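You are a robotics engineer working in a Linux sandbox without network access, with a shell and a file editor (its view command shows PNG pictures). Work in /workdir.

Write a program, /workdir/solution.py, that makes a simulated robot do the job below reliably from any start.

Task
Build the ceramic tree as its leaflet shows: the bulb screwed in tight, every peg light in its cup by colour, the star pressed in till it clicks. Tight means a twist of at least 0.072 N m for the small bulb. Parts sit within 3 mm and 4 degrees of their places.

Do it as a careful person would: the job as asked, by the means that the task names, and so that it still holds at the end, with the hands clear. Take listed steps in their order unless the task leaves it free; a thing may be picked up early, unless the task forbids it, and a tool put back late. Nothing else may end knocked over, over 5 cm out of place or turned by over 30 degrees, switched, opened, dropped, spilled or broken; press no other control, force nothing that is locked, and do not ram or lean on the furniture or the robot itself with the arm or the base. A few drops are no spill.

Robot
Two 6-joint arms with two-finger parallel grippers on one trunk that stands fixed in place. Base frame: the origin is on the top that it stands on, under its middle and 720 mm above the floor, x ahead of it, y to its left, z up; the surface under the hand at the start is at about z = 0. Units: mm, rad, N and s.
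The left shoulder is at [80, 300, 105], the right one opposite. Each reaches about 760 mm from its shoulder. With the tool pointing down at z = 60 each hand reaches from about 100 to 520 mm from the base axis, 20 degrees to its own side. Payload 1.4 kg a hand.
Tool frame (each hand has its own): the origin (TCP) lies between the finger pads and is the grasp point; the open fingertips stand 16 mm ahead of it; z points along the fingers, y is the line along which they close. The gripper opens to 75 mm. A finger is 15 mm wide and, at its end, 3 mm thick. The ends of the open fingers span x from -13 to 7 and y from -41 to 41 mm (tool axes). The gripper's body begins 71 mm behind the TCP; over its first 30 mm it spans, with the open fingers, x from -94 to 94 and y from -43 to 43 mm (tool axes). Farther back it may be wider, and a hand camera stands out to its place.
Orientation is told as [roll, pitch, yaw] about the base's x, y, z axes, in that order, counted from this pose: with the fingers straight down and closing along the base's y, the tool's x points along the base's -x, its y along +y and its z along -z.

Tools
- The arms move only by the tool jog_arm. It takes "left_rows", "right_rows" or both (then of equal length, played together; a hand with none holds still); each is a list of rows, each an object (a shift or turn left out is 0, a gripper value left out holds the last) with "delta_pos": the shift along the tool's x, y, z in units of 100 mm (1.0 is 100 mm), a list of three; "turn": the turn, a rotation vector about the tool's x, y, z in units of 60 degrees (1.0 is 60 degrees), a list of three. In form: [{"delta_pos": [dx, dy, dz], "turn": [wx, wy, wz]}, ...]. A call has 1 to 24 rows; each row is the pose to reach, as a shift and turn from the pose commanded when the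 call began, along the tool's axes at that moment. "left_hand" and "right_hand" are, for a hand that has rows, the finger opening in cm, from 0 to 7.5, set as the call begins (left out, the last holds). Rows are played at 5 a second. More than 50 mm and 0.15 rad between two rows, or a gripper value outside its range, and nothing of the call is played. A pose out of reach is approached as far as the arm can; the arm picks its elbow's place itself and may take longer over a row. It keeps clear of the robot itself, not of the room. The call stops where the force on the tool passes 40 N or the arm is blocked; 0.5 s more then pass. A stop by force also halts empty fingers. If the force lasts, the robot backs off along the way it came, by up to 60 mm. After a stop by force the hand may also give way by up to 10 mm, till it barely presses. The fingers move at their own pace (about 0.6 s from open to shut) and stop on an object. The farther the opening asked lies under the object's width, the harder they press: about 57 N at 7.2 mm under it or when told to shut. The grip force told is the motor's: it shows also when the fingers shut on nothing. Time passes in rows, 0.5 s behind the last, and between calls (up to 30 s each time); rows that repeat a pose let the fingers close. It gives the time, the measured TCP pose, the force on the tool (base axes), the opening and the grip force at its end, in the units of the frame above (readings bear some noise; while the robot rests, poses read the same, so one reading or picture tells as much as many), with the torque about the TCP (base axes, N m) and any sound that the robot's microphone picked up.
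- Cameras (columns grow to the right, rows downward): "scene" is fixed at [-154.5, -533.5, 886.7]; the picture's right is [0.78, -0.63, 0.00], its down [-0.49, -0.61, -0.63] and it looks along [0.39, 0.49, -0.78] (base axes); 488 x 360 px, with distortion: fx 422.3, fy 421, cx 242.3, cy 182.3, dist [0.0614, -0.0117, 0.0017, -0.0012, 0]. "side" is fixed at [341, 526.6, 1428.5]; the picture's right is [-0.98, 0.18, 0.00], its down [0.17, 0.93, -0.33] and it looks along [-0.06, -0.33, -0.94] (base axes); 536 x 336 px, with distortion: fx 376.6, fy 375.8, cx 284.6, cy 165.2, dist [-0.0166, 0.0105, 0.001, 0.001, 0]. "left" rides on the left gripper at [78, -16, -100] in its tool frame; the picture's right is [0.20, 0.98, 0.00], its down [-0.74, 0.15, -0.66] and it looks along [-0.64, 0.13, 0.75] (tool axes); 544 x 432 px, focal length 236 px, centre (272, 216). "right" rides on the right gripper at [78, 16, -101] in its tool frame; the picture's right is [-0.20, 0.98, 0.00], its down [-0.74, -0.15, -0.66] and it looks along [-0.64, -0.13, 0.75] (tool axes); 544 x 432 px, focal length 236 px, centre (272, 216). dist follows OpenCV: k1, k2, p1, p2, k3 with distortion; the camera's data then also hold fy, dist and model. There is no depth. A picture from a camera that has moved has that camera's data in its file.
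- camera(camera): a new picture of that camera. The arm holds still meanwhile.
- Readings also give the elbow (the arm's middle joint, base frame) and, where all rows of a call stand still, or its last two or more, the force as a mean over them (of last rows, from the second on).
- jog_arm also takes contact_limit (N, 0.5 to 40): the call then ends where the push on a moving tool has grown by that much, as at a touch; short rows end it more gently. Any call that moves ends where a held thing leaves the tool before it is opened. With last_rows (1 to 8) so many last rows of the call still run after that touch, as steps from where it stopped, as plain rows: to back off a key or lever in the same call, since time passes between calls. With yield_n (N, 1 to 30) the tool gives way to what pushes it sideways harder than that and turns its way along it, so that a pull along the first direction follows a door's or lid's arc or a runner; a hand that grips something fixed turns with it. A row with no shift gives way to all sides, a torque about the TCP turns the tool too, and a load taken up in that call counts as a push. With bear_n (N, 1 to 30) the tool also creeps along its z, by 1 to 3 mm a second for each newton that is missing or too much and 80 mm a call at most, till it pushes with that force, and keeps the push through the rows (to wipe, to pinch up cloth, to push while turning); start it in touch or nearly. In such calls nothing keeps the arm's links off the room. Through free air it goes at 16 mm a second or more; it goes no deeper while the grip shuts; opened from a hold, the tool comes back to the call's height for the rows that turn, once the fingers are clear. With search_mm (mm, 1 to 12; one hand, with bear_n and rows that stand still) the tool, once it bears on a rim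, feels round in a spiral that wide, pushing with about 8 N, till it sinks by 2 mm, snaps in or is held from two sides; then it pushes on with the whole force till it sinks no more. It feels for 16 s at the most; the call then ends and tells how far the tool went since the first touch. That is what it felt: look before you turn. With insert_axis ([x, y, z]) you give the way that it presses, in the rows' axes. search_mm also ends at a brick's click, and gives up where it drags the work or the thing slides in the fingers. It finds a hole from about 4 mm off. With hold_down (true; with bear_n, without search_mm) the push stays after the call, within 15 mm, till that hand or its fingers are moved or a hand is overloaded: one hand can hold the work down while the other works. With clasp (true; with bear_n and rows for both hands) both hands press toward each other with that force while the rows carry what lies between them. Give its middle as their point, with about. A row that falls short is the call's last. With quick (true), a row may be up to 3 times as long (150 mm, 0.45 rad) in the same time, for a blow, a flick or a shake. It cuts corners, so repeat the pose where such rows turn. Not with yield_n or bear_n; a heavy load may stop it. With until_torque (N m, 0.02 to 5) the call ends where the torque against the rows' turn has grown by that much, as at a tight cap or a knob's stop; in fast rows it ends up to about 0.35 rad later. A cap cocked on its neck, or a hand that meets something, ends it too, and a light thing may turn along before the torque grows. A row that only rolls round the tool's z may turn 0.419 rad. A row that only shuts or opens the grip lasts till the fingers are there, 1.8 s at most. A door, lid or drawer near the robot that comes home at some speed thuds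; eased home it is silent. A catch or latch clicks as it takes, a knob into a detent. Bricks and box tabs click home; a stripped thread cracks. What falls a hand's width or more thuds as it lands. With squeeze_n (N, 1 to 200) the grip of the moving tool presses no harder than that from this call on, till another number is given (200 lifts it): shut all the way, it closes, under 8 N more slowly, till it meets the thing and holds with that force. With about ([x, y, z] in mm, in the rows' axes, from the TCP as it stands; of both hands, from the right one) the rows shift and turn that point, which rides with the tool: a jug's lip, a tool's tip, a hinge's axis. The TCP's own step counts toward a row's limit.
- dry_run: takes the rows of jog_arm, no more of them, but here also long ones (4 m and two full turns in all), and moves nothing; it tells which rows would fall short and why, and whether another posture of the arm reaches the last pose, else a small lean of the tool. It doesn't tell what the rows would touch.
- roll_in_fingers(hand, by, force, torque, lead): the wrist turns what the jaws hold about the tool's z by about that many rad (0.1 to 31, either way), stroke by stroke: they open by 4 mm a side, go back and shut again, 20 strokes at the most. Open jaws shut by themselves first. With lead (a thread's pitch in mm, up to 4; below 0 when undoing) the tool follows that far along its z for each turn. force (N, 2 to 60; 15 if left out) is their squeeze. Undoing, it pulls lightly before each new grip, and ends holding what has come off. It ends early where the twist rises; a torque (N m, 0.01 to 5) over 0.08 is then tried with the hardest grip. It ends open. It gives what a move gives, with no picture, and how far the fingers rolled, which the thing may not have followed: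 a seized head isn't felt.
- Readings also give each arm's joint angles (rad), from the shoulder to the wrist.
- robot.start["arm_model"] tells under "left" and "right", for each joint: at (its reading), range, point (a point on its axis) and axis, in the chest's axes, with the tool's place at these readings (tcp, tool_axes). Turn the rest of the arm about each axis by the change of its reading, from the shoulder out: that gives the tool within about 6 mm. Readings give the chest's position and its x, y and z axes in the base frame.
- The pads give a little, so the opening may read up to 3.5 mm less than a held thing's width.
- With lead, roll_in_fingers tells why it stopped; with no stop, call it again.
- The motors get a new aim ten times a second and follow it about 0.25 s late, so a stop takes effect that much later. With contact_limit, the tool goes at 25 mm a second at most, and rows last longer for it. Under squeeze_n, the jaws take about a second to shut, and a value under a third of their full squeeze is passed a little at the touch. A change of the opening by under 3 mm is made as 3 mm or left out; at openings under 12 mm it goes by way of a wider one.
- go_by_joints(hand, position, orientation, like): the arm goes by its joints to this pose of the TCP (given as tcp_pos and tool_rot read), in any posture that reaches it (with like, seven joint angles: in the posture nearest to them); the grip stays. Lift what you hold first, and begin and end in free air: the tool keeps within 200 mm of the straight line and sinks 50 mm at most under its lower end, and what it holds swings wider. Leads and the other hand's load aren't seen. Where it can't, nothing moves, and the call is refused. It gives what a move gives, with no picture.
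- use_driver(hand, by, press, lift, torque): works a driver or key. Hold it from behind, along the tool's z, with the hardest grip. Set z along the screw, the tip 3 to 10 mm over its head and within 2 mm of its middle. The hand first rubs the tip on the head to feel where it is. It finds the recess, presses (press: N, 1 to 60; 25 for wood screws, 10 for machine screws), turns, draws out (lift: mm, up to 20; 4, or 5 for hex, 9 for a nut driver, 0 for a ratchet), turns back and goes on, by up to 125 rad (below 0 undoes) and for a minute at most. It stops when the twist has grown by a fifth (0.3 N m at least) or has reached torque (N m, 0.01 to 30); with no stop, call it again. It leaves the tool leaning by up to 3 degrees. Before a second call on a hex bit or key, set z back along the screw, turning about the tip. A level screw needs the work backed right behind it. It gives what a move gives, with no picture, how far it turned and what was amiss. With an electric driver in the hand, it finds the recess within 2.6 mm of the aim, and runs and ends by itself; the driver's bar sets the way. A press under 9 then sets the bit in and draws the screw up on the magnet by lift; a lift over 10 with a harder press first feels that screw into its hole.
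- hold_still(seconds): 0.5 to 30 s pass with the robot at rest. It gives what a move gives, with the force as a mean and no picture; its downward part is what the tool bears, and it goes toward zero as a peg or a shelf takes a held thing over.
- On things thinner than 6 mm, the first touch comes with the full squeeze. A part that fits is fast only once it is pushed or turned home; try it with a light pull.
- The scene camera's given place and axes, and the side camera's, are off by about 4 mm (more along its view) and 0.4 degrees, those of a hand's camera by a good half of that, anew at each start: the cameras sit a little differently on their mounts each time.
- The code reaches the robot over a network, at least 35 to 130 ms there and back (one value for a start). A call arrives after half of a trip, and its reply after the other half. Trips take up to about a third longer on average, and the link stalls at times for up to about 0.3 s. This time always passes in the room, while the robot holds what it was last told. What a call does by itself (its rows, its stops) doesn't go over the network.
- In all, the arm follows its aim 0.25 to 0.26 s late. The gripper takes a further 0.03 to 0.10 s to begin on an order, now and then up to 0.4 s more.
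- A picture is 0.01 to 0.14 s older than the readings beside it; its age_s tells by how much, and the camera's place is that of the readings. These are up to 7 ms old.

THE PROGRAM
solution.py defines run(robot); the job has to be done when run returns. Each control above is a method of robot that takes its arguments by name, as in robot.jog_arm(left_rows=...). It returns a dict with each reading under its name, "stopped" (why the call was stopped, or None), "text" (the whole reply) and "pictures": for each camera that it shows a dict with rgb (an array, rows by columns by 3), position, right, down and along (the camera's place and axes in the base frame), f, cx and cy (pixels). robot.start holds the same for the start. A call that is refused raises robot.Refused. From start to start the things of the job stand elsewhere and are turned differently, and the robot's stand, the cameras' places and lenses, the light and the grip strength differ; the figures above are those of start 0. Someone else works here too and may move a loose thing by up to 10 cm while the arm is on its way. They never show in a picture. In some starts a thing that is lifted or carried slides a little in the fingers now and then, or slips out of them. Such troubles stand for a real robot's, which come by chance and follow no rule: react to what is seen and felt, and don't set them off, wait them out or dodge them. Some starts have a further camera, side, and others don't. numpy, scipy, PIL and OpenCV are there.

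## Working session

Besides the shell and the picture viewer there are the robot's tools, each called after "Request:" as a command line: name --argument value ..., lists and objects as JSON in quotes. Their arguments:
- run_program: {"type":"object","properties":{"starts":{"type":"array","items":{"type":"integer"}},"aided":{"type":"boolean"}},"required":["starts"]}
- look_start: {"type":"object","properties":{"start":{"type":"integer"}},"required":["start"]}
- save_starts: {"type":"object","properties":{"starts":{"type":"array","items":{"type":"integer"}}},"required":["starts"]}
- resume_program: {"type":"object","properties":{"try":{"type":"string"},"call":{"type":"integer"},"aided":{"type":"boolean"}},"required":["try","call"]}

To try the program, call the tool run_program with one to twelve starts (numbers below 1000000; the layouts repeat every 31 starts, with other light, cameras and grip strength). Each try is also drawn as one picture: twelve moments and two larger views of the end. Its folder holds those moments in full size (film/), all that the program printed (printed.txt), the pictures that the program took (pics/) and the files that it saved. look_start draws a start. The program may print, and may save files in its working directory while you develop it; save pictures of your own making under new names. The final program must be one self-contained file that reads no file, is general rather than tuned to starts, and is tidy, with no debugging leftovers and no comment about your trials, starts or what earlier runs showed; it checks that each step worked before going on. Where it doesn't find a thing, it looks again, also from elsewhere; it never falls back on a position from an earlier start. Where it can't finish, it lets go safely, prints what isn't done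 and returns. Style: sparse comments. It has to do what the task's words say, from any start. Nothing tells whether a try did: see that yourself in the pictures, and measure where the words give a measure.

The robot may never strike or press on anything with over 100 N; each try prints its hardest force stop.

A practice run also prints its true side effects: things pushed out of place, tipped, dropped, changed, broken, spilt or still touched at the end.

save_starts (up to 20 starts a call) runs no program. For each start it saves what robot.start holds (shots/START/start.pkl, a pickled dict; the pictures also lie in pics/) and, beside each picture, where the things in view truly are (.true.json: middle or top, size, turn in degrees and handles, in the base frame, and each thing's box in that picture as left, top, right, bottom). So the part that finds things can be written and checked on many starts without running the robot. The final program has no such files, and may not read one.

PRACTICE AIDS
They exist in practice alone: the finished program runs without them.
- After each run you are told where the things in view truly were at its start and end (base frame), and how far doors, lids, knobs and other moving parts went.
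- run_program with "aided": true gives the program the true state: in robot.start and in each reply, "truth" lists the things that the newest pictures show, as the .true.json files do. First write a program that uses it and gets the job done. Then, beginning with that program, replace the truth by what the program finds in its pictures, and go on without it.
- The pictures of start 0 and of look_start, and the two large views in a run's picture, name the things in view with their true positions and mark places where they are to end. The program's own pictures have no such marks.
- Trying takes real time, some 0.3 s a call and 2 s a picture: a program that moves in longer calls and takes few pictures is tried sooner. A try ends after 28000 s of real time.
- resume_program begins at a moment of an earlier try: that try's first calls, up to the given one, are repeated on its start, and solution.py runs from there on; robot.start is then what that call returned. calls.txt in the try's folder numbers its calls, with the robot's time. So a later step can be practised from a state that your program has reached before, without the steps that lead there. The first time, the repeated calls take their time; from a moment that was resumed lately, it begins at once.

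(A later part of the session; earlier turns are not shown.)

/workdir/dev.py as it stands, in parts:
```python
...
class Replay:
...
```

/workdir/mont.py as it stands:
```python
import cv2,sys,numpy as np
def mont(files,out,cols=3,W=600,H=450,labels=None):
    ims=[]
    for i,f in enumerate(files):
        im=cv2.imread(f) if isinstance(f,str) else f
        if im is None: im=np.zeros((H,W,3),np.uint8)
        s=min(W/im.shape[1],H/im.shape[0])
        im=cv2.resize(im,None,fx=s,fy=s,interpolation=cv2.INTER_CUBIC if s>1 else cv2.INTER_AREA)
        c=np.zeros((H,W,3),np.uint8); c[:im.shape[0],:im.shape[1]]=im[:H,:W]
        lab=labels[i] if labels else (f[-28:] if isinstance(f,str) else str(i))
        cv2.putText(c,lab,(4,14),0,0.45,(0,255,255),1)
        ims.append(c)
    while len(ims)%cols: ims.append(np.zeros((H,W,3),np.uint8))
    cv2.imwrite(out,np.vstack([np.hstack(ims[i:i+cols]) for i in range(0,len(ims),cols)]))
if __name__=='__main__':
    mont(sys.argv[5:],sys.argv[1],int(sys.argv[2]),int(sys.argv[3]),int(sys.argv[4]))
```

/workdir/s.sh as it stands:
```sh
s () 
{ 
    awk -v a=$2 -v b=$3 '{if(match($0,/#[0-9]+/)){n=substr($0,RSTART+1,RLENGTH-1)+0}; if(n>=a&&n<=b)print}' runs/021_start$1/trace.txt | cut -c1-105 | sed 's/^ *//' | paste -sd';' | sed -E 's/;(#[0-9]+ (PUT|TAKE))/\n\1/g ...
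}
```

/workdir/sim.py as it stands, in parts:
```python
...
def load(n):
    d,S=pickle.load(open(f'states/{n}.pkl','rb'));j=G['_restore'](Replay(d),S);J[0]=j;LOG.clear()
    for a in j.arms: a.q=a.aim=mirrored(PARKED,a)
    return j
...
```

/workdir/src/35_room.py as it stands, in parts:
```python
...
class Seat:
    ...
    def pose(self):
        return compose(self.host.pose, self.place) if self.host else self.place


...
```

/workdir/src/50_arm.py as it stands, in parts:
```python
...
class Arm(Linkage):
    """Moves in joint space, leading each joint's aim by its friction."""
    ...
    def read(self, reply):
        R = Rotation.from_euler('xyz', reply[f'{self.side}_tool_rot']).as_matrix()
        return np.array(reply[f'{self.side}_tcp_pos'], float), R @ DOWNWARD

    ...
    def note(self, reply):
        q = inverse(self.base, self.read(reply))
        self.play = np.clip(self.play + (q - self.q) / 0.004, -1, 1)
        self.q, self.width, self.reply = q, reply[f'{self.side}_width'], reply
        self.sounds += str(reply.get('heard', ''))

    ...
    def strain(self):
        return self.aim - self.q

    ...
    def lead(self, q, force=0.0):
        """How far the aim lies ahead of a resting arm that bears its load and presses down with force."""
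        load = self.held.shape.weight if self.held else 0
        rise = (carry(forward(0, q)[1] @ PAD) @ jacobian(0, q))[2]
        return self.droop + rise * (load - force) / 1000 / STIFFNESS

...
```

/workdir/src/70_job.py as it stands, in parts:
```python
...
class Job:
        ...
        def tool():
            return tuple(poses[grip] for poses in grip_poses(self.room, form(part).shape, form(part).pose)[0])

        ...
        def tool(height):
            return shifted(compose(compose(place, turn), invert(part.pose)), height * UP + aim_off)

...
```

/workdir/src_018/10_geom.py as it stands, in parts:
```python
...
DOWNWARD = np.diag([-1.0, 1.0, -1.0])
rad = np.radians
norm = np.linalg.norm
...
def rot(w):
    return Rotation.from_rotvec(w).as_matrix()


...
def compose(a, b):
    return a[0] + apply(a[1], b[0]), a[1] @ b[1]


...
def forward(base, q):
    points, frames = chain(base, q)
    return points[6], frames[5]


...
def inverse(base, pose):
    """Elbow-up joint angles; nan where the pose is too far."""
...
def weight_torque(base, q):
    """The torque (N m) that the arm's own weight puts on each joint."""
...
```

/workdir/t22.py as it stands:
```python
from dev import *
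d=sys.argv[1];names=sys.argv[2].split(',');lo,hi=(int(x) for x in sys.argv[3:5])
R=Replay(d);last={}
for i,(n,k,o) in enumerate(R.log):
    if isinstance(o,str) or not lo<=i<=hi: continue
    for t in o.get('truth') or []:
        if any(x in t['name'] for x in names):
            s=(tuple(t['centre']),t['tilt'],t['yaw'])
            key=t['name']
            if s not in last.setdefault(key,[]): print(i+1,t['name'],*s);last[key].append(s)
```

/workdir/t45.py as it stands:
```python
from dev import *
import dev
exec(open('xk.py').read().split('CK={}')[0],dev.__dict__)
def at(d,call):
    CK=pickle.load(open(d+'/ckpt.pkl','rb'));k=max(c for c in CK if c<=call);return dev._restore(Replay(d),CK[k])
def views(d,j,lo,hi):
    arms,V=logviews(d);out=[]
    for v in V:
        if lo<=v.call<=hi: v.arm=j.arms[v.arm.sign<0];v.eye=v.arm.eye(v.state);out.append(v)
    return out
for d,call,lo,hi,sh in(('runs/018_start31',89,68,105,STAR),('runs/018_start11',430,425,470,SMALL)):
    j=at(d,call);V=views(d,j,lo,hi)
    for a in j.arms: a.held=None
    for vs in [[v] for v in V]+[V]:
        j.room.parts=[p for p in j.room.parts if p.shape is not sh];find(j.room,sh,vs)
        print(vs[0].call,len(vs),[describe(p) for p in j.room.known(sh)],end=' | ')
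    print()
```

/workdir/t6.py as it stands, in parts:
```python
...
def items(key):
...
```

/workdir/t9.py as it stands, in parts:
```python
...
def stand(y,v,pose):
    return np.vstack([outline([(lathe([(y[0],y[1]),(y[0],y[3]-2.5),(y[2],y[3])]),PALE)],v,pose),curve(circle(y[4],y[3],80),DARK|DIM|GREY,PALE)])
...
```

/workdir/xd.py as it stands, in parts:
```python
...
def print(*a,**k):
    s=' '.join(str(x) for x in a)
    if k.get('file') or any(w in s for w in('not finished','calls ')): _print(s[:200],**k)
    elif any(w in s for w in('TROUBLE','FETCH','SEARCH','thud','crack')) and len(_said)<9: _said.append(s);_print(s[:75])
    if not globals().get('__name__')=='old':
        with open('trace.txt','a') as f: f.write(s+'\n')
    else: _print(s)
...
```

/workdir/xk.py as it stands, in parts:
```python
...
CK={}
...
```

View /workdir/v/a.png

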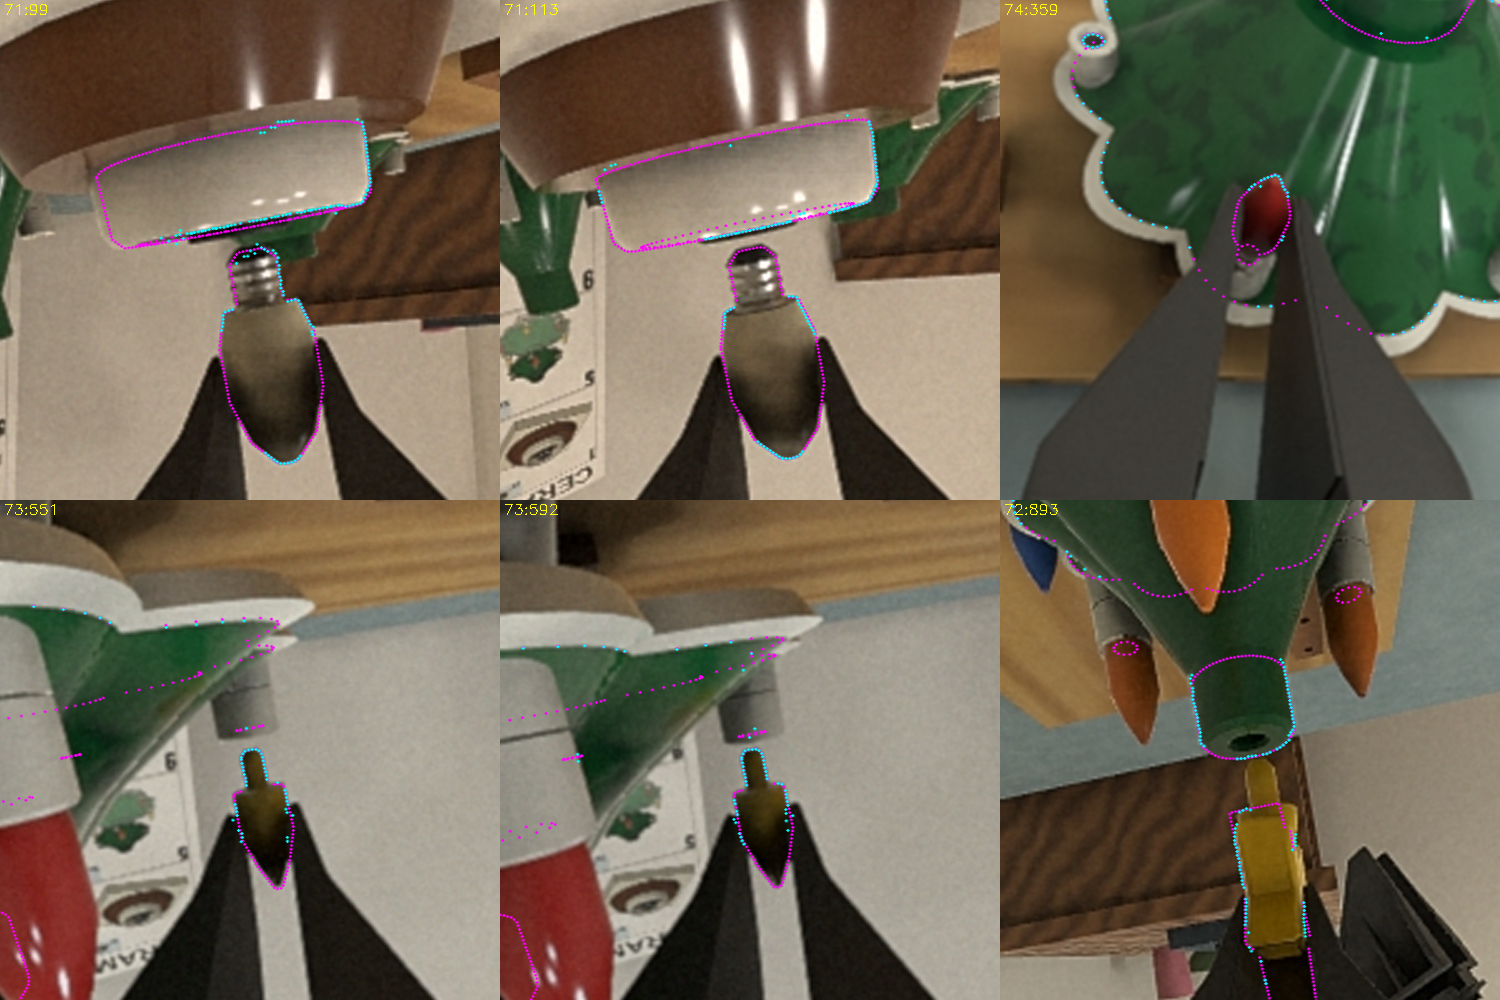

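```bash
cd /workdir; export OMP_NUM_THREADS=1 OPENBLAS_NUM_THREADS=1; cat > t48.py <<'E'
"""t48.py run n lo hi: my foot pose of the held part against truth through a descent"""
exec(open('t47.py').read().split("if __name__")[0])
def states(d):
    R=Replay(d);arms={h:Arm(R,h) for h in('left','right')};out={}
    for i,(n,k,o) in enumerate(R.log):
        if isinstance(o,str) or n in('camera','dry_run'): continue
        for h,a in arms.items():
            if n=='go_by_joints' and k['hand']==h: a.aim=inverse(a.base,(np.array(k['position']),Rotation.from_euler('xyz',k['orientation']).as_matrix()@DOWNWARD))
            elif n=='jog_arm' and h+'_rows' in k:
                r=k[h+'_rows'][-1];a.aim=inverse(a.base,compose(forward(a.base,a.aim),(np.array(r['delta_pos'])*100,rot(np.array(r['turn'])*rad(60)))))
            elif k.get('hand')!=h: continue
            a.note(o);out[i+1]=(h,a.q,a.strain(),a.play,len(k.get(h+'_rows',[])),o)
    return out
if __name__=='__main__':
  for arg in sys.argv[2:]:
    n,lo,hi=arg.split(':');d=glob.glob(f'runs/{sys.argv[1]}_start{n}')[0];lo,hi=int(lo),int(hi);S=states(d);j=at(d,lo);a=j.busy;print(arg,a.held.shape.name,'q',S[min(c for c in S if c>=lo)][1].round(2))
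    for c in range(lo,hi+1):
        if c not in S: continue
        h,q,st,pl,rows,o=S[c];P=compose(a.tool(q,st,pl),a.held.pose);m=P[0]+P[1][:,2]*a.held.shape.height/2
        T=[t for t in o.get('truth') or [] if NAMES.get(t['name']) is a.held.shape and norm(t['centre']-m)<15];H=[t for t in o.get('truth') or [] if 'tier' in t['name'] and norm((t['centre']-j.room.stand.pose[0])[:2])<9]
        print(c,rows,m.round(1),*[(*map(int,t['centre']),t['tilt']) for t in T],*[(*map(int,t['centre'][:2]),int(t['yaw'])) for t in H[-1:]],(1e3*(st-a.lead(q))).round().astype(int))
E
python3 t48.py 021 73:548:562 74:360:374 72:893:905
```

```text
73:548:562 yellow peg light q [1.4  0.8  1.16 0.21 0.86 0.57]
548 8 [291.3 270.2  82. ] (291, 273, 82, 1) (294, 187, 33) [ 1 -3  9 -3  6 -2]
549 2 [291.2 265.9  78.6] (291, 269, 79, 2) (294, 187, 33) [ 0  1 -3 -8  2  4]
550 2 [291.5 268.   80.2] (291, 271, 81, 1) (294, 187, 33) [ 0 -2  5 -9  0 -3]
552 6 [291.7 269.5  81.7] (291, 272, 82, 1) (294, 187, 33) [  0   0  18 -15   0  -2]
553 6 [292.2 269.5  81.8] (291, 272, 82, 1) (294, 187, 33) [  0  -1  20 -14  -3  -3]
554 6 [291.9 269.8  79.6] (291, 273, 80, 0) (294, 187, 33) [0 2 5 6 2 4]
555 2 [292.  269.6  79. ] (291, 272, 79, 0) (294, 187, 33) [ 0 -1  9 -2  1 -2]
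556 2 [291.4 266.3  76.3] (291, 270, 77, 1) (294, 187, 33) [ 0  1 -1 -6 -1  1]
557 6 [292.3 268.9  76.5] (291, 272, 77, 0) (294, 187, 32) [  0  -1  14 -10  -3  -1]
558 2 [292.2 269.   76.4] (291, 272, 77, 0) (294, 187, 32) [ 0  0 12 -6 -2 -2]
559 2 [292.  269.   76.4] (291, 272, 77, 0) (294, 187, 32) [ 0  0 13 -8 -1 -3]
560 2 [292.2 269.   76.5] (291, 272, 77, 0) (294, 187, 32) [ 0  0 12 -7 -1  0]
561 2 [292.1 269.1  76.5] (291, 272, 77, 0) (294, 187, 32) [ 0 -1 13 -7 -3 -2]
562 6 [290.7 268.1  84.4] (291, 271, 85, 1) (294, 187, 32) [  0 -13  11 -16   6  -3]
74:360:374 red peg light q [-1.67 -0.24  2.79  0.54 -1.14  1.67]
360 2 [219.9 124.2  81.1] (217, 127, 80, 3) (293, 88, 32) [ 2  2  0 -1 -3 -2]
361 2 [220.  124.   81.2] (217, 127, 80, 3) (293, 88, 32) [ 3 -2  1 -2  0  1]
362 2 [220.2 125.5  80.3] (217, 128, 79, 3) (293, 88, 32) [ 2 -7  0 -8  0 11]
363 2 [220.2 124.7  80.8] (217, 127, 80, 3) (293, 88, 32) [ 0  2 -1  1 -4 -1]
364 6 [220.6 125.5  79.3] (218, 128, 78, 3) (293, 88, 32) [  1   1   2 -11   7  10]
365 2 [220.5 124.4  79.2] (217, 127, 78, 3) (293, 88, 33) [ 0  5 -2  2  7 -6]
366 2 [220.5 124.2  79.1] (217, 127, 78, 3) (293, 88, 33) [ 0  2  1 -1  6 -2]
367 2 [220.4 124.7  79.3] (218, 127, 78, 2) (293, 88, 33) [ 1  0  2 -8  8  9]
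368 2 [220.5 124.2  79.2] (218, 127, 78, 3) (293, 88, 33) [ 1  0  1 -4  9 -2]
369 6 [221.  124.8  78.7] (218, 127, 77, 2) (293, 88, 33) [ 1  5  0 -5 19  2]
370 6 [221.  123.4  78.2] (218, 125, 77, 2) (293, 88, 33) [-1  4 -1  9 20 -4]
371 7 [221.1 123.6  78.2] (218, 125, 77, 2) (293, 88, 33) [ 0 -1  0  7 22  0]
372 7 [220.8 123.4  78.1] (218, 125, 77, 2) (293, 88, 33) [ 1  1  1  4 20 -1]
373 7 [221.  123.5  78.1] (218, 125, 77, 2) (293, 88, 33) [-1 -2  2  5 21  1]
374 6 [220.3 123.1  93.4] (217, 125, 92, 3) (293, 88, 33) [ 0  2  3  4  1 -3]
72:893:905 star q [ 0.98  0.59  0.75  1.   -0.5  -0.44]
894 7 [299.4 186.3 235. ] (295, 186, -90) [-1 -2  4 -2 -4 -5]
895 2 [299.6 188.1 230.9] (295, 187, -90) [ 0  2 -7 13  5  1]
896 2 [300.  187.9 230.8] (295, 187, -90) [ 1  1 -6 12  4  0]
897 2 [299.9 187.8 231. ] (295, 187, -90) [ 0  0  1  7  1 -2]
898 2 [299.6 187.9 230.8] (295, 187, -90) [-1  1 -3 10 -1 -4]
899 2 [299.2 188.  230.8] (295, 187, -90) [-1 -4  8  0  4  3]
900 2 [299.3 188.1 230.7] (295, 187, -90) [ 0 -1  8  3  6  1]
901 2 [298.8 187.2 231.3] (295, 187, -90) [ 0  2  9 -1  4  0]
902 2 [300.  187.1 232.5] (295, 187, -90) [ 0 -2 19 -6 -2  0]
903 6 [300.1 188.1 230. ] (295, 188, -90) [ 0  2  1 10 -1 -3]
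904 2 [300.  187.9 230. ] (295, 188, -90) [ 0  2  2  8  0 -2]
905 6 [299.  184.4 243. ] (295, 188, -90) [ 0  1 -5 -4 -2 -4]
```

```bash
cd /workdir; export OMP_NUM_THREADS=1 OPENBLAS_NUM_THREADS=1; cat > t49.py <<'E'
"""collects all small moves: per joint, aims relative to the start, and what was reached"""
from dev import *
out=[]
for d in sorted(glob.glob(sys.argv[1])):
    R=Replay(d);arms={h:Arm(R,h) for h in('left','right')};CK=pickle.load(open(d+'/ckpt.pkl','rb'));tr=open(d+'/trace.txt').read()
    import re
    bad=set()
    for m in re.finditer(r'#(\d+) above.*?#(\d+) (down|TROUBLE)',tr,re.S): bad|=set(range(int(m.group(1)),int(m.group(2))+3))
    for i,(n,k,o) in enumerate(R.log):
        if isinstance(o,str) or n in('camera','dry_run'): continue
        for h,a in arms.items():
            if n=='go_by_joints' and k['hand']==h: a.aim=inverse(a.base,(np.array(k['position']),Rotation.from_euler('xyz',k['orientation']).as_matrix()@DOWNWARD));a.note(o)
            elif n=='jog_arm' and h+'_rows' in k:
                rows=k[h+'_rows'];A=np.array([inverse(a.base,compose(forward(a.base,a.aim),(np.array(r['delta_pos'])*100,rot(np.array(r['turn'])*rad(60))))) for r in rows])
                q0,a0,pl=a.q,a.aim,a.play;a.aim=A[-1];a.note(o);ks=[c for c in CK if c<=i]
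                if ks and i+1 not in bad and h+'_hand' not in k and not o['stopped']:
                    S=CK[max(ks)]['arms'][h=='right'];w=S['held'] and 'tier' in S['held'][0]
                    if not w: out.append(dict(run=d[-2:],arm=h,call=i+1,q0=q0,a0=a0,A=A,q1=a.q,play=pl,tau=weight_torque(a.base,q0),droop=S['droop'],fric=S['friction']))
pickle.dump(out,open('moves.pkl','wb'));print(len(out))
E
python3 t49.py 'runs/021_*'; cat > t50.py <<'E'
from dev import *
M=pickle.load(open('moves.pkl','rb'));P=[m for m in M if len(m['A'])==2];print(len(P))
ch=np.array([m['A'][1]-m['q0']-m['droop'] for m in P])*1e3;got=np.array([m['q1']-m['q0'] for m in P])*1e3;tau=np.array([m['tau'] for m in P]);push=np.array([m['A'][0]-m['A'][1] for m in P])*1e3;pl=np.array([m['play'] for m in P])
for j in range(6):
    u=abs(push[:,j])>4;t=abs(tau[:,j]);e=np.quantile(t[u],[0,.33,.67,1]);print('joint',j,'unused drift',np.std(got[~u,j]).round(2))
    for lo,hi in (zip(e,e[1:]) if j in(1,2,3,4) else [(0,99)]):
        s=f'   tau {lo:.1f}-{hi:.1f}'
        for sg in(1,-1):
            way=np.sign(push[:,j])*(np.sign(tau[:,j]) if j in(1,2,3,4) else 1)
            for c0,c1 in((0,3),(3,7),(7,16)):
                k=u&(t>=lo)&(t<=hi)&(way==sg)&(abs(ch[:,j])>=c0)&(abs(ch[:,j])<c1);r=((got-ch)[:,j]*np.sign(push[:,j]))[k]
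                s+=f' {r.mean():5.1f}±{r.std():3.1f}({k.sum():3d})' if k.sum()>3 else ' '*15
            s+=' |'
        print(s)
E
python3 t50.py
```

```text
3382
1134
joint 0 unused drift 1.32
   tau 0.0-99.0  -1.5±1.3( 17)  -2.1±2.2( 36)  -1.7±2.3(  4) |  -2.1±1.1( 12)  -3.1±2.7( 57)  -2.2±4.7( 16) |
joint 1 unused drift 1.25
   tau 0.5-5.1                  1.1±3.2( 31)   4.8±3.6( 21) |  -2.3±1.1( 11)  -2.6±2.4( 38)   3.5±6.1( 11) |
   tau 5.1-7.4  -0.3±4.5(  8)  -0.2±2.5( 26)   3.7±3.7(  5) |  -2.5±1.0(  6)  -3.1±1.8( 41)  -8.0±6.1( 30) |
   tau 7.4-12.2  -1.5±2.2(  9)  -2.8±1.9( 25)  -3.8±6.0( 12) |                 -4.3±1.6( 36)  -8.3±2.8( 32) |
joint 2 unused drift 1.76
   tau 5.2-5.8                                 1.0±6.3(  4) |                 -4.7±3.5( 11)  -4.5±5.4( 13) |
   tau 5.8-6.0                  0.7±5.2(  8)  -6.8±4.2( 11) |                 -0.8±8.2( 12)                |
   tau 6.0-6.4                  1.3±10.0(  8)  -2.1±7.0( 12) |                                 0.5±9.3(  9) |
joint 3 unused drift 2.09
   tau 0.0-0.3  -0.6±2.1( 54)  -1.8±2.3( 52)  -3.0±2.9( 14) |  -0.4±2.9( 56)  -1.4±2.6( 70)  -1.3±4.1( 10) |
   tau 0.3-0.7  -0.6±2.9( 52)  -0.9±3.4( 51)   0.6±2.4(  7) |  -0.4±2.6( 43)  -1.7±2.6( 67)  -6.2±4.8( 29) |
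   tau 0.7-1.6  -0.3±2.6( 18)   0.0±4.6( 42)   4.2±5.4( 30) |  -0.8±3.1( 32)  -1.9±3.7( 86)  -4.6±6.0( 39) |
joint 4 unused drift 1.15
   tau 0.0-0.0  -0.4±1.5( 20)  -0.1±2.1( 54)   0.3±2.3( 10) |  -0.5±1.7( 44)  -0.5±2.3( 59)   0.6±1.7( 16) |
   tau 0.0-0.1   0.2±1.6( 30)   1.0±1.7( 40)   1.3±2.0( 19) |  -0.6±1.5( 36)  -0.8±2.1( 61)   0.8±2.7( 23) |
   tau 0.1-0.6   1.0±2.3( 16)   0.9±1.6( 44)   3.4±2.2( 16) |  -1.4±1.0( 20)  -2.2±1.9( 77)  -1.7±3.0( 30) |
joint 5 unused drift 1.33
   tau 0.0-99.0  -0.3±2.0(110)  -0.3±2.2(162)  -0.4±5.1( 38) |  -0.8±1.8(143)  -1.3±2.7(189)   0.4±3.4( 66) |
```

```bash
cd /workdir; export OMP_NUM_THREADS=1 OPENBLAS_NUM_THREADS=1; . ./s.sh; f(){ sed -E 's/;(#[0-9]+ )?host [^;]*//g'; }; s 79 170 300 | f | cut -c1-420; echo; s 73 292 335 | f| cut -c1-300; echo; s 67 618 650 | f| cut -c1-300; echo; s 71 698 745 | f | uniq | cut -c1-300 | head -8; echo; s 73 1050 1092 | cut -c1-600;  python3 t22.py runs/021_start73 orange 1060 1403 | tail -12
```

```text
screw #173 1.3 0.12 0.13 12;screw #182 1.1 0.13 0.19 15;#190 TROUBLE the left arm stopped: stopped in row 10 (left hand): the held thing left the tool; the comma;screw #207 1.2 0.06 0.07 6;screw #218 1.1 0.15 0.13 12;screw #230 1.2 0.12 0.16 15;#237 TROUBLE the left arm stopped: stopped in row 8 (left hand): the held thing left the tool; the comman;screw #256 1.1 0.10 0.11 6;screw #268 1.0 0.11 0.15 12;screw #282 1.1
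#291 TAKE left lart(449,430,44 T0) az 350 tilt -15.0;#299 held [-0.8 -0.4 0.3|0.3 -0.1 -0.0] [161 325];width 47.1
#299 PUT left [250. 133.  40.] built

#292 check [0.3 0.1 -1.4|0.6 0.2 -0.1] 0.8407494145199064;#292 FETCH redl(164,321,6 T90)
#307 TAKE left redl(452,279,15 T89) az 90 tilt 82.5;#314 TROUBLE the fingers missed the red peg light;#316 SEARCH red peg light
#317 TAKE left redl(451,279,15 T89) az 100 tilt 90.0;#324 TROUBLE the left arm stopped: stopped in row 4 (left hand): the held thing left the tool; the comman
#326 TAKE left redl(451,279,15 T89) az 90 tilt 82.5;#334 held [1.0 0.7 -0.2|-0.3 -1.2 -0.5] [39 54];width 11.5
#334 PUT left [309. -56.   6.] relay

#618 check [-1.1 1.1 1.0|-1.5 -1.9 0.0] 0.8213228035538006;#618 FETCH blul(206,-202,6 T89)
#634 TAKE right blul(197,-78,8 T89) az 90 tilt 90.0;#641 TROUBLE the fingers missed the blue peg light;#643 SEARCH blue peg light;#644 EXAMINE blul(201,-93,6 T88);found ['blul(202,-93,5 T92)']
#648 TAKE right blul(202,-93,5 T92) az 90 tilt 82.5

#698 check [-0.8 0.2 1.6|0.8 -0.9 -0.5] 0.926829268292683;#698 FETCH blul(154,196,6 T90)
#715 TAKE right blul(202,-80,7 T90) az 90 tilt 90.0;#732 held [11.8 0.9 5.7|-0.0 -79.4 -0.6] [26 49];width 11.5
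#732 PUT right [ 409. -256.   16.] relay;#732 TROUBLE the blue peg light cannot be set down as it is held
#732 PUT right [332. -80.   6.] relay;#732 TROUBLE the blue peg light cannot be set down as it is held
#732 PUT right [ 409. -256.   16.] relay;#732 TROUBLE the blue peg light cannot be set down as it is held
#732 PUT right [332. -80.   6.] relay;#732 TROUBLE the blue peg light cannot be set down as it is held
#732 PUT right [332. -80.   6.] relay;#732 TROUBLE the blue peg light cannot be set down as it is held;#734 STRAIGHT [0.9 -0.3 0.1|0.0 -0.1 -1.1]
#734 TAKE left smat(434,108,43 T0) az 200 tilt -30.0

#1058 held [0.2 0.7 0.4|0.2 0.6 -0.8] [35 54];width 11.2
#1058 PUT right [293. 151. 158.] built;#1061 held [-0.0 0.0 0.4|0.1 0.4 -0.1] [43 69];host [1.1 0.5 -1.2|-0.2 0.2 0.2] [108 250] -88.3;#1065 held [0.3 0.2 -0.2|-0.3 -0.4 0.7] [33 69];host [-0.2 0.1 0.3|-0.1 -0.1 -0.3] [ 73 230] -88.6;#1067 above [-0.1 -0.3 0.4|-0.4 -0.6 -0.9];#1080 down [-1.9 -3.3 -7.8|-1.5 0.8 -0.2] [-1.9, -1.8, -1.0];host [-0.6 0.3 -0.3|-0.1 0.1 0.3] [102 249] -88.3;#1083 TROUBLE the orange peg light does not sit right [-0.4 0.2 5.5|2.9 5.4 0.1] 0.6619552414605419;#1083 EXAMINE oral(295,152,179 T6);found [];#1090 SEARCH orange peg light;#1091 EXAMINE oral(295,152,179 T6);fou
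1382 orange peg light (295.0, 157.0, 189.0) 0 103.0
1385 orange peg light (295.0, 156.0, 183.0) 1 103.0
1386 orange peg light (295.0, 157.0, 185.0) 1 103.0
1387 orange peg light (294.0, 156.0, 183.0) 1 103.0
1388 orange peg light (295.0, 157.0, 183.0) 1 103.0
1390 orange peg light (295.0, 156.0, 181.0) 1 103.0
1391 orange peg light (295.0, 156.0, 182.0) 1 103.0
1392 orange peg light (296.0, 156.0, 181.0) 1 103.0
1394 orange peg light (295.0, 157.0, 181.0) 1 103.0
1395 orange peg light (295.0, 157.0, 181.0) 1 104.0
1397 orange peg light (294.0, 156.0, 174.0) 2 104.0
1398 orange peg light (294.0, 156.0, 174.0) 0 104.0
```

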